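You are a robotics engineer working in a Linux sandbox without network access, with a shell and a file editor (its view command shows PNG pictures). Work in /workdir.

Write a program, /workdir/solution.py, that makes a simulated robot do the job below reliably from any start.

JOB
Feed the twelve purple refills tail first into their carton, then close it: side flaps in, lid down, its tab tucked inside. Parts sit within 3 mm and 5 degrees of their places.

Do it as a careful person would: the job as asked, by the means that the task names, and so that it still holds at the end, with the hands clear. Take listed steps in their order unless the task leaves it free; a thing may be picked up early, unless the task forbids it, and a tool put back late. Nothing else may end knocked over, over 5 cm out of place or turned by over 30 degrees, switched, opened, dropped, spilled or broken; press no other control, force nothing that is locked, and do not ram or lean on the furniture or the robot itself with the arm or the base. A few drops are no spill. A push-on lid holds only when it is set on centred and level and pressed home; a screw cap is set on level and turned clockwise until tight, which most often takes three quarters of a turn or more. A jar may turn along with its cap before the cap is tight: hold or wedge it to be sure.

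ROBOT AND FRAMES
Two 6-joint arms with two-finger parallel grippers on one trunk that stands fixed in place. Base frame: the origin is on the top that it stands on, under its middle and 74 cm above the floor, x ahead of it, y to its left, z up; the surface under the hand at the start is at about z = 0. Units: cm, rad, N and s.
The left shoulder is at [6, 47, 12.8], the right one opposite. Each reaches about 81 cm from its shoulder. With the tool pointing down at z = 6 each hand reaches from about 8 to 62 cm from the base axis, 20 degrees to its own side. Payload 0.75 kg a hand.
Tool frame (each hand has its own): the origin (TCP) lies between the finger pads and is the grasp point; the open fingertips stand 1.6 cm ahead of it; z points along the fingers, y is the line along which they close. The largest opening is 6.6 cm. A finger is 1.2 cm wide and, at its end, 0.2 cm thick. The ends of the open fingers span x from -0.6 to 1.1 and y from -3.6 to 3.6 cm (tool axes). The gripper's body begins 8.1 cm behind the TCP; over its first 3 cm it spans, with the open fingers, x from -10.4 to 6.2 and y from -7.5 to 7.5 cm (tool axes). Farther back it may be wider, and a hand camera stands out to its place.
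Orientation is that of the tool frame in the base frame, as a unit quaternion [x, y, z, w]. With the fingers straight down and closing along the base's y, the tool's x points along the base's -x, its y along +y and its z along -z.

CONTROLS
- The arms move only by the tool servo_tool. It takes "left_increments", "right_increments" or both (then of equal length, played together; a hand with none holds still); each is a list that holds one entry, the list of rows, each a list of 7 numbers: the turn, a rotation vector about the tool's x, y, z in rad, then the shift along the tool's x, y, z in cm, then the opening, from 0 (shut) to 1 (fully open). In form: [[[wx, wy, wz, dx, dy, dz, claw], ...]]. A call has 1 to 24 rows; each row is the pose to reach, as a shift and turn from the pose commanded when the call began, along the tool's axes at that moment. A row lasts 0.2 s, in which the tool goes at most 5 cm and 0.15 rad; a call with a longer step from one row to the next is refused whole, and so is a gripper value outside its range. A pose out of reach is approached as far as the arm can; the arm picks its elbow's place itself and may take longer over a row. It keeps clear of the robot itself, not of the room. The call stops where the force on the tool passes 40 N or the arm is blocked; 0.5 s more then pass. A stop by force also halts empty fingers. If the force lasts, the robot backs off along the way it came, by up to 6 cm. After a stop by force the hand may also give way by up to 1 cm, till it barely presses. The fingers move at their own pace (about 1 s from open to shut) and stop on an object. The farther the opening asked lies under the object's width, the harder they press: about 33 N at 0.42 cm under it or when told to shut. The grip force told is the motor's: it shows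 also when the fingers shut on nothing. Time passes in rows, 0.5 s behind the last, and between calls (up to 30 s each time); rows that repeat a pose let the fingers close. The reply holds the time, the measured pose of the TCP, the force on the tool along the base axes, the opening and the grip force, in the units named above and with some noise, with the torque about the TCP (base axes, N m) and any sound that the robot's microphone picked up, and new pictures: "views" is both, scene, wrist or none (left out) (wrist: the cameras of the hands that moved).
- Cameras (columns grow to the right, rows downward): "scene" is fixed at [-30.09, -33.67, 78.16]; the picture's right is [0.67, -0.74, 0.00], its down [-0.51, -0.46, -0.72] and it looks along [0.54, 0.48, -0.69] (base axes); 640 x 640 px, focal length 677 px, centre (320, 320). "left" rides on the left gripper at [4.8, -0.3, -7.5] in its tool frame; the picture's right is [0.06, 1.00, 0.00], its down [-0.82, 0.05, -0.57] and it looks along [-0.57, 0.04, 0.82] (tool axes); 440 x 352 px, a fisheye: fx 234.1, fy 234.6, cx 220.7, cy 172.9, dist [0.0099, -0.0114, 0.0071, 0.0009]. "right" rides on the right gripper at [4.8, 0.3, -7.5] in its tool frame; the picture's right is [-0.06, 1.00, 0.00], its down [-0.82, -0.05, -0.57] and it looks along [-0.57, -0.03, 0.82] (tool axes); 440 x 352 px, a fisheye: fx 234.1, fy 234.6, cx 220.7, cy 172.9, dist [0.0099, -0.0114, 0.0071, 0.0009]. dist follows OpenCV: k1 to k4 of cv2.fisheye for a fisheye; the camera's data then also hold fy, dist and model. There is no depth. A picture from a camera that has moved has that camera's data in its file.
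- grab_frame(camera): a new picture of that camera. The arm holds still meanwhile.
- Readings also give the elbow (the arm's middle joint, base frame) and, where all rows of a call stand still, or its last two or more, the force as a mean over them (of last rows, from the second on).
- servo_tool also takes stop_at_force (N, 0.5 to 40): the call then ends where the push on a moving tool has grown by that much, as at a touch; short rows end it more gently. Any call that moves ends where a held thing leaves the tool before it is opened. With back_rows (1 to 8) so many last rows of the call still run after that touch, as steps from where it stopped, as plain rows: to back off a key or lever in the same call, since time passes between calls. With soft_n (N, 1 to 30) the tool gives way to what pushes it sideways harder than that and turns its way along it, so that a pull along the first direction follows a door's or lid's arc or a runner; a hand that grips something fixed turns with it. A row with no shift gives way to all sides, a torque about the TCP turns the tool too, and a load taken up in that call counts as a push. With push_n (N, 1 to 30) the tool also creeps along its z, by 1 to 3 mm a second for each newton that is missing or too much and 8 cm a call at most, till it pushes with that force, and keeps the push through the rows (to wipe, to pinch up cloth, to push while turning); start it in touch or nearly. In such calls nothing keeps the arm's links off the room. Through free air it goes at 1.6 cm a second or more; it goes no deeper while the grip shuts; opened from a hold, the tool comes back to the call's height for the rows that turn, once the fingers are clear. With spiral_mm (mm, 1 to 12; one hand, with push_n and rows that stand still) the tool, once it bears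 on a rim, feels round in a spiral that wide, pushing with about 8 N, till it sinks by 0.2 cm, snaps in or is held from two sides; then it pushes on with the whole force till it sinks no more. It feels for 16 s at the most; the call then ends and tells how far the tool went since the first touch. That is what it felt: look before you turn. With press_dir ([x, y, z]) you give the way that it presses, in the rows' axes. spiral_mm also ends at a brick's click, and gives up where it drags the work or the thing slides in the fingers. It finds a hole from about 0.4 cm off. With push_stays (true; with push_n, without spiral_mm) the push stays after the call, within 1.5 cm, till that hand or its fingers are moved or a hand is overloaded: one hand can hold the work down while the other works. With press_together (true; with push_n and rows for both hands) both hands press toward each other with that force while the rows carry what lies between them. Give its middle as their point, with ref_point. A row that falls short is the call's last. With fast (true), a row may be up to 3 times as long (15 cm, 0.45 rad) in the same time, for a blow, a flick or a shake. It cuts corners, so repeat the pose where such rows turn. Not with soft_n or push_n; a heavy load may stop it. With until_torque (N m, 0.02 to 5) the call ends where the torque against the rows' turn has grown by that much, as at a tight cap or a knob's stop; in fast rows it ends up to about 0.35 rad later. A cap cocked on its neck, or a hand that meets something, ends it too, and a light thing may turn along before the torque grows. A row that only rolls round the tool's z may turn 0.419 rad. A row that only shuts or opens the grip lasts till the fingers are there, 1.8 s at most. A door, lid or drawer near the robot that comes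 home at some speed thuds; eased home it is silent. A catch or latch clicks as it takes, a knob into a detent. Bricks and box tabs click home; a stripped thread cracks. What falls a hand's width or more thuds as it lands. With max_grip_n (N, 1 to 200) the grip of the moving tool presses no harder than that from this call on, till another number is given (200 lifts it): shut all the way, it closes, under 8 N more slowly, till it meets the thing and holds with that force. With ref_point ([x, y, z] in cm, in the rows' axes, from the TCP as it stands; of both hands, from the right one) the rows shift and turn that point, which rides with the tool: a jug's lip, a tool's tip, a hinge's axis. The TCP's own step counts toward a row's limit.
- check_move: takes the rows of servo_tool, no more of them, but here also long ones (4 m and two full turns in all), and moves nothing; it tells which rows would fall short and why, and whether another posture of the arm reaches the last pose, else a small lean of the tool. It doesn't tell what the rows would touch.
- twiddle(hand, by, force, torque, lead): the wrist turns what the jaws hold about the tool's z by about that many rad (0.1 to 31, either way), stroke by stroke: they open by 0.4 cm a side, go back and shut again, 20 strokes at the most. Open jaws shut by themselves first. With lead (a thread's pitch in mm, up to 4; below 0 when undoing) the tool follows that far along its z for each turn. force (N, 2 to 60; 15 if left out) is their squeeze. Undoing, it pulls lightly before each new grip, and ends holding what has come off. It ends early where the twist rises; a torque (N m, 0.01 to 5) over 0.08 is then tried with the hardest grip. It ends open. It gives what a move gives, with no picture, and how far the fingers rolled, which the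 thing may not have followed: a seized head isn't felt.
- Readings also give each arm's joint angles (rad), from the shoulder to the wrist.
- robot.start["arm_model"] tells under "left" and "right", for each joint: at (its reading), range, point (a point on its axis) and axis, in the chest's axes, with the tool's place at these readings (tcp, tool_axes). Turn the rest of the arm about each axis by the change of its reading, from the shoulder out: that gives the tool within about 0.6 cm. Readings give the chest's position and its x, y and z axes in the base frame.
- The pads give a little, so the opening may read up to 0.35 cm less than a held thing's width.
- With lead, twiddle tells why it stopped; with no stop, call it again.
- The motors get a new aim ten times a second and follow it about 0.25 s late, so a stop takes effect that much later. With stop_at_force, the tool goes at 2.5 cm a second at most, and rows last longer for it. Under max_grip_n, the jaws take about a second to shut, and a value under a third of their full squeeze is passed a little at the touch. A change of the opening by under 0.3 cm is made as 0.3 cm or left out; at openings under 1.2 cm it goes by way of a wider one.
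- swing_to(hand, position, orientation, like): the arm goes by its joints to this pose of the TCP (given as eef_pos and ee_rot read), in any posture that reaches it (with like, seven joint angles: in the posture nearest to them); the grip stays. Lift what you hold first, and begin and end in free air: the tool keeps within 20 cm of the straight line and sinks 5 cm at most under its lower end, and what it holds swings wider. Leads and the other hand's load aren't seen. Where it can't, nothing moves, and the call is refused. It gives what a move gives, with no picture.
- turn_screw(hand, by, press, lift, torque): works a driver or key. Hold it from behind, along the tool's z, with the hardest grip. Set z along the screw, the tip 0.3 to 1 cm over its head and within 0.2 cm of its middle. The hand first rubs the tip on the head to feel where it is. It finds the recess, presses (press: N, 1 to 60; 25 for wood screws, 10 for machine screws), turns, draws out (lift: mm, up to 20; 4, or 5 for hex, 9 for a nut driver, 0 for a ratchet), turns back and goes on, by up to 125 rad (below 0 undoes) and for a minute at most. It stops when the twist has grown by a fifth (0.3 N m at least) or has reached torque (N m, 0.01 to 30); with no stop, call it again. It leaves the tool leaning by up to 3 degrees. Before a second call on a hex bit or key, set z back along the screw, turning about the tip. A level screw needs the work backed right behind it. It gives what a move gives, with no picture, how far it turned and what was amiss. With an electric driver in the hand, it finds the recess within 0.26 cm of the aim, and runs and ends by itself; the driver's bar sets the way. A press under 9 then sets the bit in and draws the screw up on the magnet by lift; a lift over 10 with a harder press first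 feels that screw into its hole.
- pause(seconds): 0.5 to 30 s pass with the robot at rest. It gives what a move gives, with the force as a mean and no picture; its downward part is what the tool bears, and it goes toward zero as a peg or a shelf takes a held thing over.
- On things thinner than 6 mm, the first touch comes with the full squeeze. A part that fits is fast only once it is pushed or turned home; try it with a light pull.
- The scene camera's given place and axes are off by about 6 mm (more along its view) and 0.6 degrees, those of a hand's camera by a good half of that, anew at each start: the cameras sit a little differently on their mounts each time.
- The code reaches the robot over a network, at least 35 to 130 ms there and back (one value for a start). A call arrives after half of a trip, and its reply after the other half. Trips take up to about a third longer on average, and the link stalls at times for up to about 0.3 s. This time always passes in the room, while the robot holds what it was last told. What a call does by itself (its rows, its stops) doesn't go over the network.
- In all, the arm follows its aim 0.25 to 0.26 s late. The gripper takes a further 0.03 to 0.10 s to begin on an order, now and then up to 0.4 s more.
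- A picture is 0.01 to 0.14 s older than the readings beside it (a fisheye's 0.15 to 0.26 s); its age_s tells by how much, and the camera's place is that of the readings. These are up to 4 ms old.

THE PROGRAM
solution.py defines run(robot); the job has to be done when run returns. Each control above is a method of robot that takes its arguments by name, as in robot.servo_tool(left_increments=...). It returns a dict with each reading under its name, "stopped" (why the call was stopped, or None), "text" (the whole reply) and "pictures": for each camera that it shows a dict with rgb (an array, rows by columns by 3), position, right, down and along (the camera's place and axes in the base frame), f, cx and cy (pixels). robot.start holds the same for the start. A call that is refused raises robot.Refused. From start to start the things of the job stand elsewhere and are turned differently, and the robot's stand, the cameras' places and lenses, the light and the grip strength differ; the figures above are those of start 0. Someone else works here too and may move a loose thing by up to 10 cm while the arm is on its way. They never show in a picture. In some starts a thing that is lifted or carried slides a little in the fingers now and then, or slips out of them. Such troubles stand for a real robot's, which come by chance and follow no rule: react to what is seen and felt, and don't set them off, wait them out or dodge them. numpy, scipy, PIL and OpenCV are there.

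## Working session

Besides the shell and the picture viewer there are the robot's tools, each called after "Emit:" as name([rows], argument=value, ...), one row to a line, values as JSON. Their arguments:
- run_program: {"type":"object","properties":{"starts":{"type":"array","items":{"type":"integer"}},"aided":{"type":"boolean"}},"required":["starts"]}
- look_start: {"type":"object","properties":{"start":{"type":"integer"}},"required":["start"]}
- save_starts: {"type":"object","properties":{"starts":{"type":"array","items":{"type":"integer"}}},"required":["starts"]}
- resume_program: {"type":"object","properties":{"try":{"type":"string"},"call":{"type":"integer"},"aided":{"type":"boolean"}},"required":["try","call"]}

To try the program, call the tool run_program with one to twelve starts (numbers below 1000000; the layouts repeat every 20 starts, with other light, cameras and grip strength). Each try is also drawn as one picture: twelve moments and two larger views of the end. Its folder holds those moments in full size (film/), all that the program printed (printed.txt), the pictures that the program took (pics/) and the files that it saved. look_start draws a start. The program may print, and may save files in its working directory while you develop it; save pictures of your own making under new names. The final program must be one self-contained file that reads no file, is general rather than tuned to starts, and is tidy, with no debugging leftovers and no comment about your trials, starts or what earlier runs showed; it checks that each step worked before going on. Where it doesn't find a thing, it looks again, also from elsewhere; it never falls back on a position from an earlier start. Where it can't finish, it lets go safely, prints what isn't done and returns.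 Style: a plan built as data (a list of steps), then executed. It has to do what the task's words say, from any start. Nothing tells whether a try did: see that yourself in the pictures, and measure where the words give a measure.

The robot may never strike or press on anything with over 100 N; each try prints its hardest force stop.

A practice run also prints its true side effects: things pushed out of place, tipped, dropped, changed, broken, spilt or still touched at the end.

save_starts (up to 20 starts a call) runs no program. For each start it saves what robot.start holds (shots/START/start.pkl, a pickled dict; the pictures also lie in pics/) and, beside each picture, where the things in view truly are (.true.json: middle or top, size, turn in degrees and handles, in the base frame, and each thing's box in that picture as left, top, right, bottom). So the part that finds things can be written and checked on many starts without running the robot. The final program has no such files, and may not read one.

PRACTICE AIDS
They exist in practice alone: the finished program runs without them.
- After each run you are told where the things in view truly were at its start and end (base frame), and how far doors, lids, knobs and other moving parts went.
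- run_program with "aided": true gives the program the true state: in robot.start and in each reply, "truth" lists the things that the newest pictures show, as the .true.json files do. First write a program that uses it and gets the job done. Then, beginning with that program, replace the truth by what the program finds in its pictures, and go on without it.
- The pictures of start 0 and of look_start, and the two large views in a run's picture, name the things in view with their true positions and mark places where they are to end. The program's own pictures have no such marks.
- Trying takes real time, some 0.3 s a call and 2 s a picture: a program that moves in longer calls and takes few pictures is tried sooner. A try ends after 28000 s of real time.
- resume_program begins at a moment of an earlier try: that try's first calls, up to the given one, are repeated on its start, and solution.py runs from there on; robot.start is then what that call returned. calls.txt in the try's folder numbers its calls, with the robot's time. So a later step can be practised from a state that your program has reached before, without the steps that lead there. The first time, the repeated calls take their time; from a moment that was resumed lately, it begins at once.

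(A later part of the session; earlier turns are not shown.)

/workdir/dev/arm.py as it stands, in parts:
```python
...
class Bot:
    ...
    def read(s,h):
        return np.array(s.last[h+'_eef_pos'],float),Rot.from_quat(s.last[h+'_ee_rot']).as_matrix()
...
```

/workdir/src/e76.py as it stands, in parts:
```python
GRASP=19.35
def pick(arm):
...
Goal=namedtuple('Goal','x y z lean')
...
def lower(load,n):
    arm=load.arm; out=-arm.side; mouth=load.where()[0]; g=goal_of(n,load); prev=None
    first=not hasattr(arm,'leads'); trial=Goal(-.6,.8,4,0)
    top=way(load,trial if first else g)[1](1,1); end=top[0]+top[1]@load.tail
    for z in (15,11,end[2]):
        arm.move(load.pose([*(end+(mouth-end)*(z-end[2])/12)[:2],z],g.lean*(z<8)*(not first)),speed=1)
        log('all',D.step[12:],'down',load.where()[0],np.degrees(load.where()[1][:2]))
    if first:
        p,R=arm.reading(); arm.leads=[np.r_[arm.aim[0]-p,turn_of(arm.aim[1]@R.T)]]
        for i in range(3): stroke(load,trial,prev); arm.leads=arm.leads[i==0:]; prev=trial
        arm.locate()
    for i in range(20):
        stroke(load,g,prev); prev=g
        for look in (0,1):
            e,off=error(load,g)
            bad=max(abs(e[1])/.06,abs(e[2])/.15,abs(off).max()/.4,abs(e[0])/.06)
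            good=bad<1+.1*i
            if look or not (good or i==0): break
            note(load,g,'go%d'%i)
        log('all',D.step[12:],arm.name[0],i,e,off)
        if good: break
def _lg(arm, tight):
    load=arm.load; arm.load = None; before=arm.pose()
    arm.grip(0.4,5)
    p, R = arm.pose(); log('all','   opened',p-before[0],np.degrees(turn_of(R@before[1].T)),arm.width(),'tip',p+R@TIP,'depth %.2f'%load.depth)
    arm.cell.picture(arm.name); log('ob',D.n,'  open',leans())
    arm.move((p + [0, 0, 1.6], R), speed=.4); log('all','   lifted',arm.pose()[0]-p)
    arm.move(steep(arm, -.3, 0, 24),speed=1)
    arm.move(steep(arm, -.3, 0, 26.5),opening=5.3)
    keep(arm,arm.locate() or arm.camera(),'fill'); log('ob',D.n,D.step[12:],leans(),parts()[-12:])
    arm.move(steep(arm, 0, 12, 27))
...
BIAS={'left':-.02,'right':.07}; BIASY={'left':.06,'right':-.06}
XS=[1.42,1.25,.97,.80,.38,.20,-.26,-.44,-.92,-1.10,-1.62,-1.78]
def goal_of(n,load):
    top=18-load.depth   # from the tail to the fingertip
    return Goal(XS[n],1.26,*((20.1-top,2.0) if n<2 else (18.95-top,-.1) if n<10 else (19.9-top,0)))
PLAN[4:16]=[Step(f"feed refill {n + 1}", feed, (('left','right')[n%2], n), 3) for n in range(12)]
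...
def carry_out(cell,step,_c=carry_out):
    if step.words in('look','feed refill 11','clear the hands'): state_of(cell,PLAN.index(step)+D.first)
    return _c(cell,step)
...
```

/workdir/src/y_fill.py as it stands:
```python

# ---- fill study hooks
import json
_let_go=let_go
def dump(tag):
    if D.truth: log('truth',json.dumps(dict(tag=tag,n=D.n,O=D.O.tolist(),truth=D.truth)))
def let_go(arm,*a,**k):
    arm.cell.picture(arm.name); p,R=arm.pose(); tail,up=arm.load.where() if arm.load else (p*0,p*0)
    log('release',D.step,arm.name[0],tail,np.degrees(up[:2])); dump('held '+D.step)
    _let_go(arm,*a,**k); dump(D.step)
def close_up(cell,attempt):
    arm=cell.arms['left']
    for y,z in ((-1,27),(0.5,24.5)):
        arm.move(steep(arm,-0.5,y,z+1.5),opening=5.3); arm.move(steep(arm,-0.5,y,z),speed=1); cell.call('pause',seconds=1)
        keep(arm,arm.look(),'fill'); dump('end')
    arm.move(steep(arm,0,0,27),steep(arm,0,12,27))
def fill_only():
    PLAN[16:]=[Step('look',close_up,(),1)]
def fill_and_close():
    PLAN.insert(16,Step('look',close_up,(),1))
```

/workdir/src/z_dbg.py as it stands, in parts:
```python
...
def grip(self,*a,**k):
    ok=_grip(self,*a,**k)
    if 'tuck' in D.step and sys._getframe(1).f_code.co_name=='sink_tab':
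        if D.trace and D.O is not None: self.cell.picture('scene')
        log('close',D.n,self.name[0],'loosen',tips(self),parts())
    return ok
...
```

View /workdir/v/tw.png

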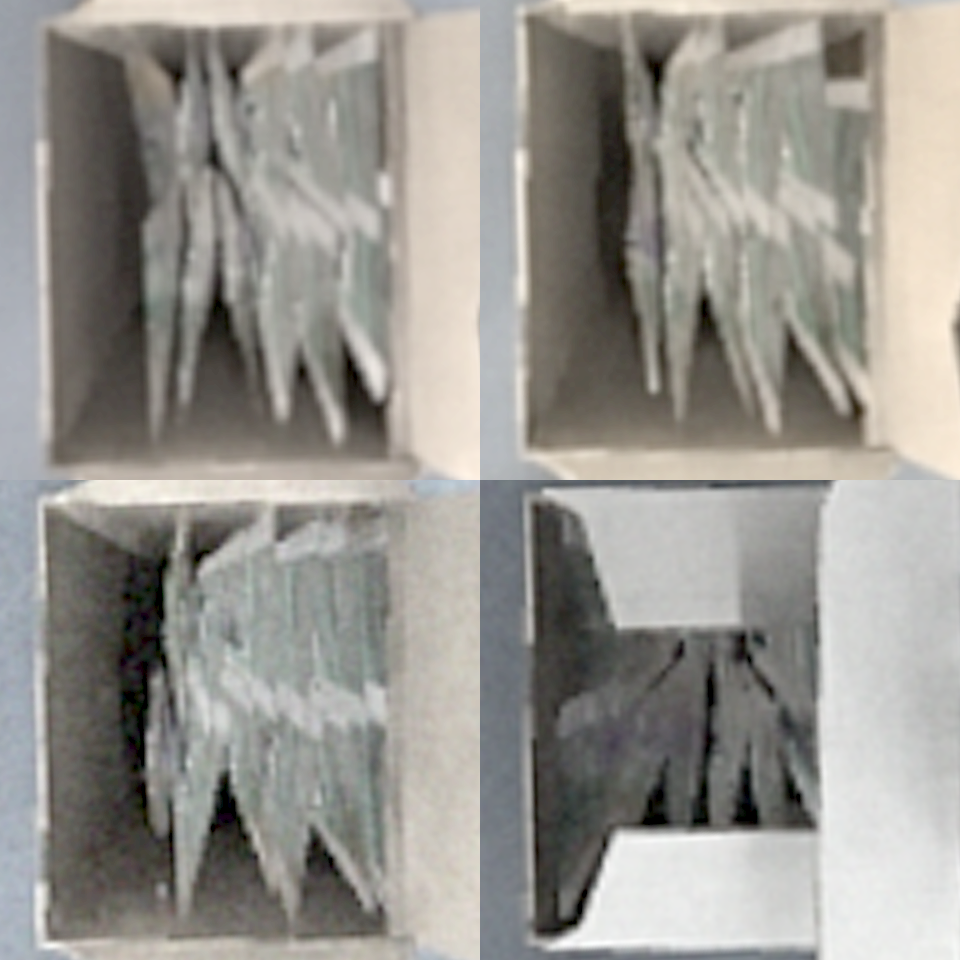

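```bash
cd /workdir && ls -d runs/07[3-9]* runs/08[0-6]*; sed -n '/^# ---- fill study hooks/,$p' runs/076_start1021/solution.py | sed -n '18,200p' | cut -c1-200 | tail -60; cat runs/076_start1021/ob.txt | cut -c1-150 | tail -50
```

```text
runs/073_start1021
runs/074_start1021
runs/075_start1021
runs/075_start1384
runs/075_start3013
runs/076_start1021
runs/077_start1021
runs/078_start1021
runs/079_start1021
runs/079_start1384
runs/080_start1021
runs/080_start3013
runs/081_start1021
runs/081_start1384
runs/082_start1021
runs/083_start2110
runs/083_start3136
runs/084_start3136
runs/085_start1021
runs/086_start1384
def fill_and_close():
    PLAN.insert(16,Step('look',close_up,(),1))
D.S=b'c%0O|c|4V0`}ZwTlt!A6Bq~FLvB9v`PEux~K_WAm=c&vgGog&3By$rb>Rjd`CDWFf5{-sNQQez;F3<hDuJ3i#{k-l!o@f8jX?X9?=Q!56*0I*Py}rlSmnnX_fMND^Hg0P;ld-9_b==HX3+x;%%`I)?!dKh6*w}k)H!!wyG~I6FV(n~c=;&zZ5f{#8;Am=WXY1t
D.trace=False
def rows(tag):
    dump(tag)
def show(cell,attempt,tag):
    arm=cell.arms['left']
    for y,z in ((-1,27),(0.5,24.5)):
        arm.move(steep(arm,-0.5,y,z+1.5),opening=5.3); arm.move(steep(arm,-0.5,y,z),speed=1); cell.call('pause',seconds=1)
        keep(arm,arm.look(),'fill'); dump(tag)
    arm.move(steep(arm,0,0,27),steep(arm,0,12,27))
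_gl=Arm.glide
def glide(self,*a,**k):
    _gl(self,*a,**k); self.cell.picture(self.name); dump(sys._getframe(1).f_code.co_name+str(D.n))
Arm.glide=glide
def fake_tuck(cell,attempt):
    left, right = cell.arms.values()
    left.move(steep(left, 0, 12, 28), opening=OPENING)
    hold_lid(right, 1.4)
    with suppress(Trouble): pinch_tab(left, right, .5)
    left.glide(astride(left, -3.5, 1.5, 6.6, 12), 6.6, pressing=True)
    left.move(steep(left, 0, 4, 27), opening=OPENING, max_grip_n=200)
    right.glide(flat(right, -1.0, 1.2, 0.9))
    right.glide(flat(right, -1.2, 1.2, 3), pressing=True)
    stand_by(right)
    view_from_above(left); dump('after')
    left.move(steep(left, 0, 12, 28), opening=OPENING)
def reopen(cell,attempt):
    left, right = cell.arms.values()
    right.move(flat(right,-3.5,5,1.3),opening=0); right.move(flat(right,-3.5,1.2,1.0),speed=1)
    right.move(flat(right,-1,1.2,1.3),flat(right,1,1.2,2.2),flat(right,2.8,1.2,2.2),speed=.3)
    cell.picture('right'); dump('open')
    right.move(flat(right,0,1.2,3),speed=.2); stand_by(right)
PLAN[19:]=[Step('fake',fake_tuck,(),1),Step('reopen',reopen,(),1),Step('show',show,('end',),1)]cat: runs/076_start1021/ob.txt: No such file or directory
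```

```bash
cd /workdir && python3 - <<'E'
s=open('src/e76.py').read()
s=s.replace("XS=[1.42,1.25,.97,.80,.38,.20,-.26,-.44,-.92,-1.10,-1.62,-1.78]","XS=[1.78,1.47,1.13,.82,.48,.17,-.17,-.48,-.82,-1.13,-1.47,-1.78]")
s=s.replace("return Goal(XS[n],1.26,*((20.1-top,2.0) if n<2 else (18.95-top,-.1) if n<10 else (19.9-top,0)))","return Goal(XS[n],1.26,20.15-top,-.1)")
s=s.replace("arm.grip(0.4,5)","arm.grip(0.6,5)").replace("GRASP=19.35","GRASP=19.5")
s=s.replace("abs(off).max()/.4","abs(off).max()/.4,abs(off[1])/.2")
s=s.replace("step.words in('look','feed refill 11','clear the hands')","step.words in('look',)")
open('src/e81.py','w').write(s)
E
./mk.sh a_geo.py b_board.py c_arm.py d_job.py z_dbg.py y_fill.py e81.py && python3 -c "import solution"
```

```text
(no output)
```

Emit:
run_program(starts=[1021,1384], aided=true)

```text
start 1021: the program ran to its end; ended at 417 s after 327 calls; force stops 0; side effects: dozen refill is still touched; picture: runs/116_start1021/film.png
truly, at the start (base frame, cm): purple ink refill middle [14.8, 14.0, 10.3], turned 180.0 degrees; purple ink refill middle [22.8, 14.0, 10.3], turned 180.0 degrees; purple ink refill middle [14.8, 18.5, 10.3], turned 180.0 degrees; purple ink refill middle [22.8, 18.5, 10.3], turned 180.0 degrees; purple ink refill middle [14.8, 23.0, 10.3], turned 180.0 degrees; purple ink refill middle [22.8, 23.0, 10.3], turned 180.0 degrees; purple ink refill middle [14.8, -13.0, 10.3], turned 180.0 degrees; purple ink refill middle [22.8, -13.0, 10.3], turned 180.0 degrees; purple ink refill middle [14.8, -17.5, 10.3], turned 180.0 degrees; purple ink refill middle [22.8, -17.5, 10.3], turned 180.0 degrees; purple ink refill middle [14.8, -22.0, 10.3], turned 180.0 degrees; purple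 ink refill middle [22.8, -22.0, 10.3], turned 180.0 degrees; purple ink carton tuck tab middle [23.4, 0.5, 24.1], turned to 12.0 degrees (shut 100.0, open 0.0); purple ink carton lid middle [22.0, 0.5, 21.7], turned to 122.0 degrees (shut 0.0, open 150.0); purple ink carton left flap middle [19.0, 3.6, 21.1], turned to 112.0 degrees (shut 0.0, open 140.0); purple ink carton right flap middle [19.0, -2.7, 21.0], turned to 118.0 degrees (shut 0.0, open 140.0)
truly, at the end (base frame, cm): purple ink refill middle [17.3, 0.0, 31.8], turned 89.0 degrees; purple ink refill middle [22.8, 14.0, 10.3], turned 176.0 degrees; purple ink refill middle [19.8, -0.6, 10.5], turned -177.0 degrees; purple ink refill middle [19.1, -0.8, 10.5], turned -178.0 degrees; purple ink refill middle [20.4, -0.6, 10.5], turned 180.0 degrees; purple ink refill middle [14.8, -13.0, 10.3], turned 176.0 degrees; purple ink refill middle [22.8, -13.0, 10.3], turned 176.0 degrees; purple ink refill middle [19.4, 1.6, 10.5], turned 177.0 degrees; purple ink refill middle [18.2, 1.7, 10.5], turned 176.0 degrees; purple ink refill middle [20.7, 1.7, 10.5], turned -178.0 degrees; purple ink refill middle [20.0, 1.6, 10.5], turned -180.0 degrees; purple ink carton tuck tab middle [23.7, 0.5, 24.0], turned to 12.0 degrees (shut 100.0, open 0.0); purple ink carton lid middle [22.2, 0.5, 21.6], turned to 125.8 degrees (shut 0.0, open 150.0); purple ink carton right flap middle [19.0, -2.7, 21.0], turned to 118.1 degrees (shut 0.0, open 140.0); purple ink carton left flap middle [19.0, 3.5, 21.1], turned to 112.0 degrees (shut 0.0, open 140.0); purple ink refill carton middle [18.9, 0.5, 10.7], turned -90.0 degrees
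truly, parts that move: purple ink carton tuck tab turns from 100 (shut) to 0 (open) degrees: 12 at the start, 12 to 12 on the way, 12 at the end; purple ink carton lid turns from 0 (shut) to 150 (open) degrees: 122 at the start, 121.9 to 127.5 on the way, 125.8 at the end; purple ink carton left flap turns from 0 (shut) to 140 (open) degrees: 112 at the start, 112 to 112 on the way, 112 at the end; purple ink carton right flap turns from 0 (shut) to 140 (open) degrees: 118 at the start, 118 to 118.1 on the way, 118.1 at the end
feed refill 9: the refill's tail has caught at the mouth
feed refill 9: the refill's tail has caught at the mouth
feed refill 9: the refill's tail has caught at the mouth
Not done: feed refill 9; feed refill 10; feed refill 11; feed refill 12; look
lef 112 lid 125.9 rig 118.1 tuc 12 [2.1 0. ]

start 1384: the program ran to its end; ended at 477 s after 363 calls; force stops 0; side effects: dozen refill is still touched; picture: runs/116_start1384/film.png
truly, at the start (base frame, cm): purple ink refill middle [14.8, 14.0, 10.3], turned -180.0 degrees; purple ink refill middle [22.8, 14.0, 10.3], turned -180.0 degrees; purple ink refill middle [14.8, 18.5, 10.3], turned -180.0 degrees; purple ink refill middle [22.8, 18.5, 10.3], turned -180.0 degrees; purple ink refill middle [14.8, 23.0, 10.3], turned -180.0 degrees; purple ink refill middle [22.8, 23.0, 10.3], turned -180.0 degrees; purple ink refill middle [14.8, -13.0, 10.3], turned -180.0 degrees; purple ink refill middle [22.8, -13.0, 10.3], turned -180.0 degrees; purple ink refill middle [14.8, -17.5, 10.3], turned -180.0 degrees; purple ink refill middle [22.8, -17.5, 10.3], turned -180.0 degrees; purple ink refill middle [14.8, -22.0, 10.3], turned -180.0 degrees; purple ink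 refill middle [22.8, -22.0, 10.3], turned -180.0 degrees; purple ink carton tuck tab middle [23.4, 0.5, 24.1], turned to 12.0 degrees (shut 100.0, open 0.0); purple ink carton lid middle [22.0, 0.5, 21.7], turned to 122.0 degrees (shut 0.0, open 150.0); purple ink carton right flap middle [19.0, -2.7, 21.0], turned to 118.0 degrees (shut 0.0, open 140.0); purple ink carton left flap middle [18.9, 3.6, 21.1], turned to 112.0 degrees (shut 0.0, open 140.0)
truly, at the end (base frame, cm): purple ink refill middle [18.6, -0.8, 10.5], turned -179.0 degrees; purple ink refill middle [22.8, 14.0, 10.3], turned 180.0 degrees; purple ink refill middle [19.8, -0.8, 10.5], turned -179.0 degrees; purple ink refill middle [19.3, -0.8, 10.5], turned -180.0 degrees; purple ink refill middle [18.0, -0.7, 10.4], turned -180.0 degrees; purple ink refill middle [20.3, -0.5, 10.5], turned 178.0 degrees; purple ink refill middle [17.0, 1.2, 31.7], turned -95.0 degrees; purple ink refill middle [22.8, -13.0, 10.3], turned 180.0 degrees; purple ink refill middle [19.5, 1.7, 10.5], turned -178.0 degrees; purple ink refill middle [19.0, 1.7, 10.5], turned -179.0 degrees; purple ink refill middle [20.6, 1.7, 10.5], turned -177.0 degrees; purple ink refill middle [20.0, 1.7, 10.5], turned -178.0 degrees; purple ink carton tuck tab middle [23.6, 0.5, 24.0], turned to 12.0 degrees (shut 100.0, open 0.0); purple ink carton lid middle [22.1, 0.5, 21.6], turned to 125.4 degrees (shut 0.0, open 150.0); purple ink carton left flap middle [18.9, 3.5, 21.1], turned to 112.1 degrees (shut 0.0, open 140.0); purple ink carton right flap middle [18.9, -2.7, 21.0], turned to 118.1 degrees (shut 0.0, open 140.0)
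truly, parts that move: purple ink carton tuck tab turns from 100 (shut) to 0 (open) degrees: 12 at the start, 12 to 12 on the way, 12 at the end; purple ink carton lid turns from 0 (shut) to 150 (open) degrees: 122 at the start, 121.9 to 128 on the way, 125.4 at the end; purple ink carton right flap turns from 0 (shut) to 140 (open) degrees: 118 at the start, 118 to 118.1 on the way, 118.1 at the end; purple ink carton left flap turns from 0 (shut) to 140 (open) degrees: 112 at the start, 112 to 112.1 on the way, 112.1 at the end
feed refill 10: the refill's tail has caught at the mouth
feed refill 10: the refill's tail has caught at the mouth
feed refill 10: the refill's tail has caught at the mouth
Not done: feed refill 10; feed refill 11; feed refill 12; look
lef 112.1 lid 125.6 rig 118.1 tuc 12 [2. 0.]
```

```bash
cd /workdir && for s in 1021 1384; do cut -c1-110 runs/116_start$s/ob.txt; grep opened runs/116_start$s/all.txt; done
```

```text
52   held 1.7 | 
55   held 1.8 | 
58   open 2.1/2 | 
62 1 -0.3/13 |   [ 2.  -0.1]
89   held -1.6 | 1.4
91   held -1.6 | 1.4
94   open -1.6 | 1.4
98 2 -1.6 | 1.4 12 [2.1 0.1]
121   held 1.2 -1.6 | 1.9/3
123   held 1.1 -1.6 | 1.9/2
126   open 1.2 -1.6 | 1.9/2
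130 3 1.2 -1.6 | 1.9/2 12 [2.1 0.1]
153   held 1.2 -1.6 | 1.9/2 0.8
156   open 1.2 -1.6 | 1.9/2 0.8
160 4 1.2 -1.6 | 1.9/2 0.8 12 [2.1 0.1]
183   held 1.6/3 0.5 -1.6 | 1.9/2 1.3/3
186   open 1.6/3 0.4 -1.6 | 1.9/2 1.3/3
190 5 1.6/3 0.4 -1.6 | 1.9/2 1.3/3 12 [2.1 0.1]
215   held 1.6/3 1.0/3 -1.6 | 1.9/2 1.3/3 0.2
218   open 1.6/3 1.0/3 -1.6 | 1.9/2 1.3/3 0.2
222 6 1.6/3 1.0/3 -1.6 | 1.9/2 1.3/3 0.2 12 [2.1 0.1]
247   held 1.6/3 1.0/3 -0.2 -1.6 | 1.9/2 1.2/3 0.6/3
250   open 1.6/3 1.0/3 -0.2 -1.6 | 1.9/2 1.2/3 0.6/3
254 7 1.6/3 1.0/3 -0.2 -1.6 | 1.9/2 1.2/3 0.6/3 12 [2.1 0. ]
277   held 1.6/3 1.0/3 0.3/3 -1.8 | 1.9/2 1.2/3 0.6/3 -0.4
280   open 1.6/3 1.0/3 0.3/3 -1.8 | 1.9/2 1.2/3 0.6/3 -0.6
284 8 1.6/3 1.0/3 0.3/3 -1.8 | 1.9/2 1.2/3 0.6/3 -0.6 12 [2.1 0. ]
   opened [-0.    0.1  -0.28] [ 0.53  0.08 -0.28] 0.68 tip [ 1.74 -1.46 19.89] depth 1.13
   opened [ 0.06 -0.01 -0.13] [ 0.08 -0.02 -0.16] 0.5 tip [ 1.5   1.62 20.04] depth 1.28
   opened [ 0.07  0.01 -0.14] [-0.01  0.31 -0.11] 0.5 tip [ 1.17 -1.43 20.03] depth 1.26
   opened [ 0.14 -0.06 -0.17] [-0.18 -0.48 -0.07] 0.53 tip [ 0.98  1.51 20.06] depth 1.23
   opened [ 0.07  0.05 -0.21] [-0.08 -0.17  0.23] 0.56 tip [ 0.54 -1.29 19.83] depth 1.50
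   opened [ 0.01 -0.01 -0.04] [0. 0. 0.] 0.53 tip [ 0.22  1.34 20.17] depth 1.40
   opened [-0.   -0.01 -0.05] [-0.03 -0.23 -0.18] 0.65 tip [-0.22 -1.49 20.04] depth 0.87
   opened [-0.02 -0.   -0.01] [-0.    0.1   0.21] 0.5 tip [-0.39  1.5  20.03] depth 1.10
55   held 1.7 | 
57   held 1.8 | 
60   open 2.1/2 | 
64 1 -0.3/13 |  c 12 [2. 0.]
92   held -1.7 | 1.4
95   held -1.7 | 1.5
98   open -1.7 | 1.4/1
102 2 -1.7 | 1.4/1 12 [2.1 0. ]
126   held 1.1 -1.7 | 1.5
128   held 1.1 -1.7 | 1.5
131   open 1.2 -1.7 | 1.5
135 3 1.2 -1.7 | 1.5 12 [2.1 0. ]
157   held 1.6/2 -1.7 | 1.9/2 0.9
160   open 1.6/2 -1.7 | 1.9/2 0.8
164 4 1.6/2 -1.7 | 1.9/2 0.8 12 [2.1 0. ]
187   held 1.6/2 0.5 -1.7 | 1.9/2 1.3/3
190   held 1.6/2 0.5 -1.7 | 1.9/2 1.3/2
193   open 1.6/2 0.6 -1.7 | 1.9/2 1.3/3
197 5 1.6/2 0.6 -1.7 | 1.9/2 1.3/3  [ 2.1 -0.1]
219   held 1.6/2 1.0/2 -1.7 | 1.9/2 1.3/2 0.4
221   held 1.6/2 1.0/2 -1.8 | 1.9/2 1.3/2 0.2
224   open 1.6/2 1.0/2 -1.8 | 1.9/2 1.3/2 0.2
228 6 1.6/2 1.0/2 -1.8 | 1.9/2 1.3/2 0.2 12 [2.1 0. ]
251   held 1.6/2 1.0/2 0.0 -1.8 | 1.9/2 1.3/2 0.7/3
254   held 1.6/2 1.0/2 -0.2 -1.8 | 1.9/2 1.3/2 0.7/3
257   open 1.6/2 1.0/2 -0.2/1 -1.8 | 1.9/2 1.3/2 0.7/3
261 7 1.6/2 1.0/2 -0.2/1 -1.8 | 1.9/2 1.3/2 0.7/3 12 [2.1 0. ]
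283   held 1.6/2 1.0/2 -0.1 -1.8 | 1.9/2 1.3/2 0.7/3 -0.4
285   held 1.6/2 1.0/2 -0.1 -1.8 | 1.9/2 1.3/2 0.7/3 -0.5
288   open 1.6/2 1.0/2 -0.1 -1.8 | 1.9/2 1.3/2 0.7/3 -0.5
292 8 1.6/2 1.0/2 -0.1 -1.8 | 1.9/2 1.3/2 0.7/3 -0.5 12 [2.1 0.1]
313   held 1.6/2 1.0/3 0.5/4 -0.8 -2.0 | 1.9/2 1.2/2 0.7/3 0.1/4
315   held 1.6/2 1.0/3 0.5/4 -0.9 -2.0 | 1.9/2 1.2/2 0.7/3 0.1/4
318   open 1.6/2 1.0/3 0.5/4 -1.0 -2.0 | 1.9/2 1.2/2 0.7/3 0.1/4
322 9 1.6/2 1.0/3 0.5/4 -1.0 -2.0 | 1.9/2 1.2/2 0.7/3 0.1/4 c 12 [2. 0.]
   opened [-0.03  0.04 -0.31] [ 0.58  0.17 -0.22] 0.54 tip [ 1.71 -1.4  19.74] depth 1.41
   opened [ 0.04 -0.05 -0.07] [-0.18  0.02 -0.07] 0.67 tip [ 1.51  1.43 19.96] depth 0.91
   opened [ 0.02  0.03 -0.14] [-0.01 -0.27 -0.24] 0.52 tip [ 1.09 -1.4  20.08] depth 1.39
   opened [ 0.07 -0.04 -0.17] [-0.03  0.02 -0.06] 0.5 tip [ 0.92  1.42 20.04] depth 1.12
   opened [ 0.06  0.01 -0.09] [ 0.06  0.11 -0.39] 0.68 tip [ 0.45 -1.41 20.01] depth 0.93
   opened [ 0.04 -0.04 -0.12] [-0.07 -0.08 -0.02] 0.5 tip [ 0.26  1.41 20.1 ] depth 1.21
   opened [-0.01  0.04 -0.13] [-0.01 -0.06 -0.14] 0.67 tip [-0.25 -1.54 20.03] depth 1.09
   opened [ 0.03 -0.01 -0.09] [-0.07 -0.02 -0.18] 0.65 tip [-0.37  1.53 20.1 ] depth 0.76
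   opened [ 0.    0.01 -0.02] [ 0.07 -0.13 -0.12] 0.5 tip [-0.93 -1.28 20.12] depth 1.16
```

```bash
cd /workdir && python3 - <<'E'
import json,glob,collections,numpy as np
C=collections.Counter(); S=collections.Counter(); shown=False
pairs=collections.defaultdict(list)
for f in sorted(glob.glob('runs/*/truth.txt')):
    for l in open(f):
        j=json.loads(l)
        if not (j['tag'].startswith('feed') or j['tag']=='end'): continue
        O=np.array(j['O']); R=[(np.array(t['centre'])-O,t['tilt']) for t in j['truth'] if t['name']=='purple ink refill' and abs(t['centre'][1]-O[1])<2 and t['centre'][2]<10.7]
        for t in j['truth']:
            if t['name']=='purple ink refill carton' and not shown: print(t); shown=True
        L=[r for r in R if r[0][1]<0]; P=[r for r in R if r[0][1]>0]
        if len(L)>=3 and len(P)>=3: S[round(max(r[0][1] for r in P)-min(r[0][1] for r in L),1)]+=1
        for a in L:
            if P:
                b=min(P,key=lambda b:abs(b[0][0]-a[0][0]))
                if a[1]==90 and b[1]==90: pairs[round(b[0][1]-a[0][1],1)].append(round(abs(b[0][0]-a[0][0]),1))
print(sorted(S.items()))
for k in sorted(pairs): print(k,sorted(collections.Counter(pairs[k]).items())[:6])
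E
grep -h -o '"name": "purple ink refill carton"[^}]*}' -r runs/*/truth.txt | head -1; grep -h -o '"name": "purple ink carton left flap"[^}]*}' runs/116*/truth.txt | head -1;  grep -h -o '"name": "purple ink carton lid"[^}]*}' runs/116*/truth.txt | head -1; grep -h -o '"name": "purple ink carton tuck tab"[^}]*}' runs/116*/truth.txt | head -1
```

```text
{'name': 'purple ink refill carton', 'centre': [18.8, 0.6, 10.7], 'size': [5.4, 4.7, 18.8], 'yaw': -90.0, 'tilt': 0, 'foot_top_z': [1.3, 20.1]}
[(np.float64(2.4), 21), (np.float64(2.5), 223), (np.float64(2.6), 76), (np.float64(2.7), 6)]
2.0 [(np.float64(0.3), 3), (np.float64(0.6), 5)]
2.1 [(np.float64(0.3), 12), (np.float64(0.5), 1)]
2.2 [(np.float64(0.1), 3), (np.float64(0.2), 10), (np.float64(0.3), 6), (np.float64(0.4), 8), (np.float64(0.5), 3), (np.float64(2.3), 1)]
2.3 [(np.float64(0.0), 7), (np.float64(0.1), 5), (np.float64(0.2), 2), (np.float64(0.3), 6), (np.float64(0.4), 3), (np.float64(0.5), 3)]
2.4 [(np.float64(0.0), 13), (np.float64(0.1), 13), (np.float64(0.2), 18), (np.float64(0.3), 12), (np.float64(0.4), 6), (np.float64(0.5), 7)]
2.5 [(np.float64(0.0), 21), (np.float64(0.1), 21), (np.float64(0.2), 19), (np.float64(0.3), 23), (np.float64(0.4), 4), (np.float64(0.5), 4)]
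2.6 [(np.float64(0.0), 4), (np.float64(0.1), 2), (np.float64(0.2), 4), (np.float64(0.3), 4), (np.float64(0.9), 1)]
"name": "purple ink refill carton", "centre": [18.8, 0.6, 10.7], "size": [5.4, 4.7, 18.8], "yaw": -90.0, "tilt": 0, "foot_top_z": [1.3, 20.1]}
"name": "purple ink carton left flap", "centre": [19.0, 3.5, 21.1], "handles": [[18.9, 3.8, 21.8]], "moves": "turns", "axis": [-1.0, 0.0, 0.0], "pivot": [18.9, 3.1, 20.2], "now": 112.0, "shut_open": [0.0, 140.0]}
"name": "purple ink carton lid", "centre": [22.1, 0.4, 21.7], "handles": [[23.2, 0.4, 23.3]], "moves": "turns", "axis": [0.0, 1.0, 0.0], "pivot": [20.9, 0.4, 20.1], "now": 122.4, "shut_open": [0.0, 150.0]}
"name": "purple ink carton tuck tab", "centre": [23.5, 0.4, 24.1], "handles": [[23.8, 0.4, 24.6]], "moves": "turns", "axis": [0.0, -1.0, 0.0], "pivot": [23.3, 0.4, 23.5], "now": 12.0, "shut_open": [100.0, 0.0]}
```

```bash
cd /workdir && python3 - <<'E'
s=open('src/e81.py').read()
s=s.replace("XS=[1.78,1.47,1.13,.82,.48,.17,-.17,-.48,-.82,-1.13,-1.47,-1.78]","XS=[1.84-.332*k for k in range(12)]")
s=s.replace("return Goal(XS[n],1.26,20.15-top,-.1)","return Goal(XS[n],1.16,(20.9 if n<2 else 20.6 if n>9 else 20.1)-top,0.1)")
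s=s.replace("arm.grip(0.6,5)","arm.grip(0.4,5)")
open('src/e82.py','w').write(s)
E
./mk.sh a_geo.py b_board.py c_arm.py d_job.py z_dbg.py y_fill.py e82.py && python3 -c "import solution"
```

```text
(no output)
```

Emit:
run_program(starts=[1021,1384], aided=true)

```text
start 1021: the program ran to its end; ended at 507 s after 390 calls; force stops 0; side effects: dozen refill is still touched; picture: runs/117_start1021/film.png
truly, at the start (base frame, cm): purple ink refill middle [14.8, 14.0, 10.3], turned 180.0 degrees; purple ink refill middle [22.8, 14.0, 10.3], turned 180.0 degrees; purple ink refill middle [14.8, 18.5, 10.3], turned 180.0 degrees; purple ink refill middle [22.8, 18.5, 10.3], turned 180.0 degrees; purple ink refill middle [14.8, 23.0, 10.3], turned 180.0 degrees; purple ink refill middle [22.8, 23.0, 10.3], turned 180.0 degrees; purple ink refill middle [14.8, -13.0, 10.3], turned 180.0 degrees; purple ink refill middle [22.8, -13.0, 10.3], turned 180.0 degrees; purple ink refill middle [14.8, -17.5, 10.3], turned 180.0 degrees; purple ink refill middle [22.8, -17.5, 10.3], turned 180.0 degrees; purple ink refill middle [14.8, -22.0, 10.3], turned 180.0 degrees; purple ink refill middle [22.8, -22.0, 10.3], turned 180.0 degrees; purple ink carton tuck tab middle [23.4, 0.5, 24.1], turned to 12.0 degrees (shut 100.0, open 0.0); purple ink carton lid middle [22.0, 0.5, 21.7], turned to 122.0 degrees (shut 0.0, open 150.0); purple ink carton left flap middle [19.0, 3.6, 21.1], turned to 112.0 degrees (shut 0.0, open 140.0); purple ink carton right flap middle [19.0, -2.7, 21.0], turned to 118.0 degrees (shut 0.0, open 140.0)
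truly, at the end (base frame, cm): purple ink refill middle [17.1, 0.2, 31.8], turned 88.0 degrees; purple ink refill middle [19.6, -0.8, 10.5], turned 180.0 degrees; purple ink refill middle [17.0, 1.6, 10.5], turned 0.0 degrees; purple ink refill middle [22.8, -13.0, 10.3], turned 177.0 degrees; purple ink refill middle [18.2, 1.6, 10.5], turned 3.0 degrees; purple ink refill middle [17.7, 1.7, 10.5], turned 1.0 degrees; purple ink refill middle [20.5, 1.7, 10.5], turned -179.0 degrees; purple ink refill middle [19.9, 1.7, 10.5], turned -178.0 degrees; purple ink carton tuck tab middle [23.4, 0.5, 24.1], turned to 12.0 degrees (shut 100.0, open 0.0); purple ink carton lid middle [22.1, 0.5, 21.7], turned to 122.1 degrees (shut 0.0, open 150.0); purple ink carton right flap middle [19.0, -2.7, 21.0], turned to 118.1 degrees (shut 0.0, open 140.0); purple ink carton left flap middle [19.0, 3.5, 21.1], turned to 112.0 degrees (shut 0.0, open 140.0); purple ink refill carton middle [18.8, 0.4, 10.7], turned -90.0 degrees; refill packing board middle [18.8, 0.5, 3.5], turned -90.0 degrees; refill carton leaflet middle [42.3, -3.3, 13.3], turned -80.0 degrees; practice cloth middle [31.0, -53.8, 1.5], its own corners [[22.3, -47.1, 2.0], [20.2, -60.6, 0.2], [38.8, -59.4, 1.2], [40.8, -49.1, 0.1]], 31% lying open
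truly, parts that move: purple ink carton tuck tab turns from 100 (shut) to 0 (open) degrees: 12 at the start, 12 to 12 on the way, 12 at the end; purple ink carton lid turns from 0 (shut) to 150 (open) degrees: 122 at the start, 121.9 to 123.7 on the way, 122.1 at the end; purple ink carton left flap turns from 0 (shut) to 140 (open) degrees: 112 at the start, 112 to 112 on the way, 112 at the end; purple ink carton right flap turns from 0 (shut) to 140 (open) degrees: 118 at the start, 118 to 118.1 on the way, 118.1 at the end
feed refill 11: the refill's tail has caught at the mouth
feed refill 11: the refill's tail has caught at the mouth
feed refill 11: the refill's tail has caught at the mouth
Not done: feed refill 11; feed refill 12; look
lef 112 lid 122.2 rig 118.1 tuc 12 [2. 0.]

start 1384: the program ran to its end; ended at 508 s after 381 calls; force stops 0; side effects: dozen refill is still touched; picture: runs/117_start1384/film.png
truly, at the start (base frame, cm): purple ink refill middle [14.8, 14.0, 10.3], turned -180.0 degrees; purple ink refill middle [22.8, 14.0, 10.3], turned -180.0 degrees; purple ink refill middle [14.8, 18.5, 10.3], turned -180.0 degrees; purple ink refill middle [22.8, 18.5, 10.3], turned -180.0 degrees; purple ink refill middle [14.8, 23.0, 10.3], turned -180.0 degrees; purple ink refill middle [22.8, 23.0, 10.3], turned -180.0 degrees; purple ink refill middle [14.8, -13.0, 10.3], turned -180.0 degrees; purple ink refill middle [22.8, -13.0, 10.3], turned -180.0 degrees; purple ink refill middle [14.8, -17.5, 10.3], turned -180.0 degrees; purple ink refill middle [22.8, -17.5, 10.3], turned -180.0 degrees; purple ink refill middle [14.8, -22.0, 10.3], turned -180.0 degrees; purple ink refill middle [22.8, -22.0, 10.3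], turned -180.0 degrees; purple ink carton tuck tab middle [23.4, 0.5, 24.1], turned to 12.0 degrees (shut 100.0, open 0.0); purple ink carton lid middle [22.0, 0.5, 21.7], turned to 122.0 degrees (shut 0.0, open 150.0); purple ink carton right flap middle [19.0, -2.7, 21.0], turned to 118.0 degrees (shut 0.0, open 140.0); purple ink carton left flap middle [18.9, 3.6, 21.1], turned to 112.0 degrees (shut 0.0, open 140.0)
truly, at the end (base frame, cm): purple ink refill middle [17.0, -0.6, 10.5], turned 0.0 degrees; purple ink refill middle [22.8, 14.0, 10.3], turned 180.0 degrees; purple ink refill middle [18.4, -0.7, 10.5], turned -3.0 degrees; purple ink refill middle [17.9, -0.7, 10.5], turned -2.0 degrees; purple ink refill middle [19.6, -0.7, 10.4], turned -3.0 degrees; purple ink refill middle [19.1, -0.7, 10.4], turned -2.0 degrees; purple ink refill middle [17.1, 1.0, 31.8], turned -91.0 degrees; purple ink refill middle [22.8, -13.0, 10.3], turned 180.0 degrees; purple ink refill middle [18.2, 1.8, 10.5], turned 1.0 degrees; purple ink refill middle [17.6, 1.8, 10.5], turned 1.0 degrees; purple ink refill middle [19.3, 1.7, 10.4], turned 3.0 degrees; purple ink refill middle [18.7, 1.6, 10.4], turned 2.0 degrees; purple ink carton tuck tab middle [23.4, 0.5, 24.2], turned to 12.0 degrees (shut 100.0, open 0.0); purple ink carton lid middle [22.1, 0.5, 21.7], turned to 121.5 degrees (shut 0.0, open 150.0); purple ink carton left flap middle [19.0, 3.0, 21.1], turned to 77.7 degrees (shut 0.0, open 140.0); purple ink carton right flap middle [18.9, -2.6, 21.0], turned to 118.1 degrees (shut 0.0, open 140.0)
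truly, parts that move: purple ink carton tuck tab turns from 100 (shut) to 0 (open) degrees: 12 at the start, 12 to 12 on the way, 12 at the end; purple ink carton lid turns from 0 (shut) to 150 (open) degrees: 122 at the start, 121.5 to 122.7 on the way, 121.5 at the end; purple ink carton right flap turns from 0 (shut) to 140 (open) degrees: 118 at the start, 118 to 118.1 on the way, 118.1 at the end; purple ink carton left flap turns from 0 (shut) to 140 (open) degrees: 112 at the start, 56.2 to 112 on the way, 77.7 at the end
feed refill 10: the refill's tail has caught at the mouth
feed refill 10: the refill's tail has caught at the mouth
feed refill 10: the refill's tail has caught at the mouth
Not done: feed refill 10; feed refill 11; feed refill 12; look
lef 77.7 lid 121.6 rig 118.1 tuc 12 [2.1 0. ]
```

```bash
cd /workdir && for s in 1021 1384; do cut -c1-110 runs/117_start$s/ob.txt; python3 fc.py steps runs/117_start$s | tail -4; done
```

```text
53   held 1.8 | 
58   held 1.9 | 
61   open 1.9/1 | 
65 1 1.8 |   [ 2.1 -0.1]
93   held 1.8 | 1.5
96   open 1.8 | 1.4
100 2 1.8 | 1.4 12 [2.1 0. ]
128   held 2.0/1 1.2 | 1.7/1
131   open 1.9 1.2 | 1.5
135 3 1.9 1.2 | 1.5 12 [2.1 0. ]
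158   held 1.8 1.2 | 1.5 0.9
161   open 1.8 1.2 | 1.5 0.7
165 4 1.8 1.2 | 1.5 0.7 12 [2.1 0. ]
188   held 2.0/1 1.4/1 0.5 | 1.7/1 1.1/2
191   open 2.0/1 1.4/1 0.3 | 1.7/1 1.1/2
195 5 2.0/1 1.4/1 0.3 | 1.7/1 1.1/2  [ 2.  -0.1]
218   held 2.0 1.5/1 1.0/2 | 1.8/1 1.2/1 0.5
220   held 2.0 1.5/1 0.8 | 1.8 1.1 0.3
223   open 2.0 1.5/1 0.8 | 1.8 1.1 0.3
227 6 2.0 1.5/1 0.8 | 1.8 1.1 0.3  [ 2.  -0.1]
250   held 2.0 1.5/1 0.8 -0.1 | 1.8 1.1 0.3
252   held 2.0 1.5/1 0.9 -0.1 | 1.8 1.1 0.5/1
255   open 2.0 1.5/1 0.8 -0.1 | 1.8 1.1 0.2
259 7 2.0 1.5/1 0.8 -0.1 | 1.8 1.1 0.2  [ 2.  -0.1]
282   held 2.0 1.5/1 0.8 -0.1 | 1.8 1.1 0.3 -0.5
287   held 2.0 1.5/1 1.0/1 0.3/2 | 1.8 1.2/1 0.7/2 -0.4
290   open 2.0 1.5/1 1.0/1 0.3/2 | 1.8 1.2/1 0.7/2 -0.4
294 8 2.0 1.5/1 1.0/1 0.3/2 | 1.8 1.2/1 0.7/2 -0.4  [ 2.  -0.1]
315   held 2.0 1.5/1 1.0/1 0.3/2 -0.8 | 1.8 1.2/1 0.7/2 -0.4
318   open 2.0 1.5/1 1.0/1 0.3/2 -0.8 | 1.8 1.2/1 0.7/2 -0.4
322 9 2.0 1.5/1 1.0/1 0.3/2 -0.8 | 1.8 1.2/1 0.7/2 -0.4  [ 2.  -0.1]
343   held 2.0 1.4 0.8 -0.3/2 -0.9 | 1.7 1.0 0.3 -0.6/1 -1.2
346   open 2.0 1.4 0.8 -0.9/5 -1.4/4 | 1.7 1.0 0.3 -1.2/5 -1.7/3
350 10 2.0 1.4 0.8 -0.9/5 -1.4/4 | 1.7 1.0 0.3 -1.2/5 -1.7/3  [ 2.  -0.1]
  7 t-0-1 2.0L3|0-7 1.8R2|0+1 1.5L3/1-1 1.1R2|0-6 0.8L3|0+3 0.2R0|0+0 -0.1L3|0+1
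  8 t-0-1 2.0L3|0+1 1.8R2|0+1 1.5L3/1-1 1.2R2/1+3 1.0L3/1+0 0.7R0/2+1 0.3L3/2-1 -0.4R2|0+0
  9 t-0-1 2.0L3|0-11 1.8R2|0+1 1.5L3/1-1 1.2R2/1+3 1.0L3/1+0 0.7R0/2+1 0.3L3/2-1 -0.4R2|0-6 -0.8L3|0-1
  10 t-0-1 2.0L3|0-2 1.7R2|0-10 1.4L3|0+0 1.0R2|0-13 0.8L3|0-6 0.3R1|0-9 -0.9L3/5-2 -1.2R2/5+1 -1.4L3/4+0 -1.7R1/3+0
55   held 1.9 | 
57   held 1.9 | 
60   open 2.0 | 
64 1 1.9 |   [ 2.  -0.1]
92   held 1.9 | 1.5
94   held 1.9 | 1.6
96   held 2.0 | 1.5
99   open 1.9 | 1.5
103 2 1.9 | 1.5 12 [2.1 0.1]
130   held 2.0/1 1.3 | 1.7/1
134   held 2.0 1.3 | 1.6
137   open 2.0 1.3 | 1.7
141 3 2.0 1.3 | 1.6 12 [2.1 0.1]
165   held 2.0 1.4/1 | 1.7 1.0
168   held 2.0 1.4 | 1.7 0.9
171   open 2.0 1.4 | 1.7 0.9
175 4 2.0 1.4 | 1.7 0.9 12 [2.1 0.1]
198   held 2.0 1.4 0.4 | 1.7 0.9
203   held 2.0 1.4 0.6 | 1.6 0.9
206   open 2.0 1.4 0.5 | 1.7 0.9
210 5 2.0 1.4 0.5 | 1.7 0.9 12 [2.1 0.1]
233   held 2.0 1.4 0.5 | 1.7 0.9 0.1/1
236   held 2.1 1.5/1 0.9/2 | 1.7 1.2/2 0.3
239   open 2.1 1.5/1 0.9/2 | 1.7 1.2/2 0.2
243 6 2.1 1.5/1 0.9/2 | 1.7 1.2/2 0.2 12 [2.1 0.1]
266   held 2.1 1.5/1 0.9/2 -0.1 | 1.7 1.2/2 0.6/2
269   held 2.1 1.5/1 0.9/2 -0.1 | 1.7 1.1/2 0.6/2
272   open 2.1 1.5/1 0.9/2 -0.2 | 1.7 1.1/2 0.6/2
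276 7 2.0 1.5/1 0.9/2 -0.2 | 1.7 1.1/2 0.6/2 12 [2.1 0. ]
298   held 2.0 1.5/1 0.9/2 0.3/3 | 1.7 1.1/2 0.6/2 -0.4
301   open 2.0 1.5/1 0.9/2 0.3/3 | 1.7 1.1/2 0.6/2 -0.5
305 8 2.0 1.5/1 0.9/2 0.3/3 | 1.7 1.1/2 0.6/2 -0.5 12 [2.1 0. ]
328   held 2.0 1.5/1 0.9/2 0.3/3 -0.9 | 1.7 1.1/2 0.6/3 -0.5
330   held 2.0 1.5/1 0.9/2 0.3/3 -0.8 | 1.7/1 1.1/2 0.6/3 -0.4/1
333   open 0.7/9 0.1/8 -0.5/7 -1.0/5 -1.7/3 | 0.4/8 -0.2/7 -0.8/6 -1.3/5
337 9 0.7/9 0.2/8 -0.5/6 -1.0/5 -1.7/3 | 0.4/8 -0.2/7 -0.7/6 -1.3/5  [ 2.1 -0.1]
  6 t+0+1 2.1L1|0-2 1.7R3|0+3 1.5L1/1+1 1.2R1/2+1 0.9L2/2+0 0.2R2|0-1
  7 t+0+0 2.0L2|0-1 1.7R2|0+3 1.5L2/1+1 1.1R0/2+2 0.9L3/2+0 0.6R1/2+0 -0.2L2|0+6
  8 t+0+0 2.0L2|0-1 1.7R2|0+3 1.5L2/1+1 1.1R0/2+2 0.9L3/2+0 0.6R1/2+0 0.3L2/3+3 -0.5R1|0-2
  9 t+0-1 0.7L3/9-1 0.4R2/8+1 0.2L3/8+1 -0.2R0/7+0 -0.5L3/6+1 -0.7R2/6-1 -1.0L3/5+3 -1.3R1/5-1 -1.7L1/3+4
```

```bash
cd /workdir && cat mk.sh && ./mk.sh a_geo.py b_board.py c_arm.py d_job.py && wc -l solution.py src/*.py | tail -100 | grep -E "solution|a_geo|b_board|c_arm|d_job" && diff solution.py final_v1.py
```

```text
#!/bin/sh
cd /workdir/src; cat "$@" > ../solution.py
  1063 solution.py
   126 src/a_geo.py
   193 src/b_board.py
   318 src/c_arm.py
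   426 src/d_job.py
855,856c855
<     outside, under, bent, down = (flat(arm, x, y, height, opening, twist)
<                                   for y, height in ((5.2, 0.55), (3.6, 0.6), (2.3, 1.3), (1.4, 0.55)))
---
>     outside, bent, down = (flat(arm, x, y, height, opening, twist) for y, height in ((5, 1.3), (2.3, 1.3), (1.4, 0.55)))
860c859
<     arm.move(under, bent, speed=0.5)
---
>     arm.move(bent, speed=0.5)
```

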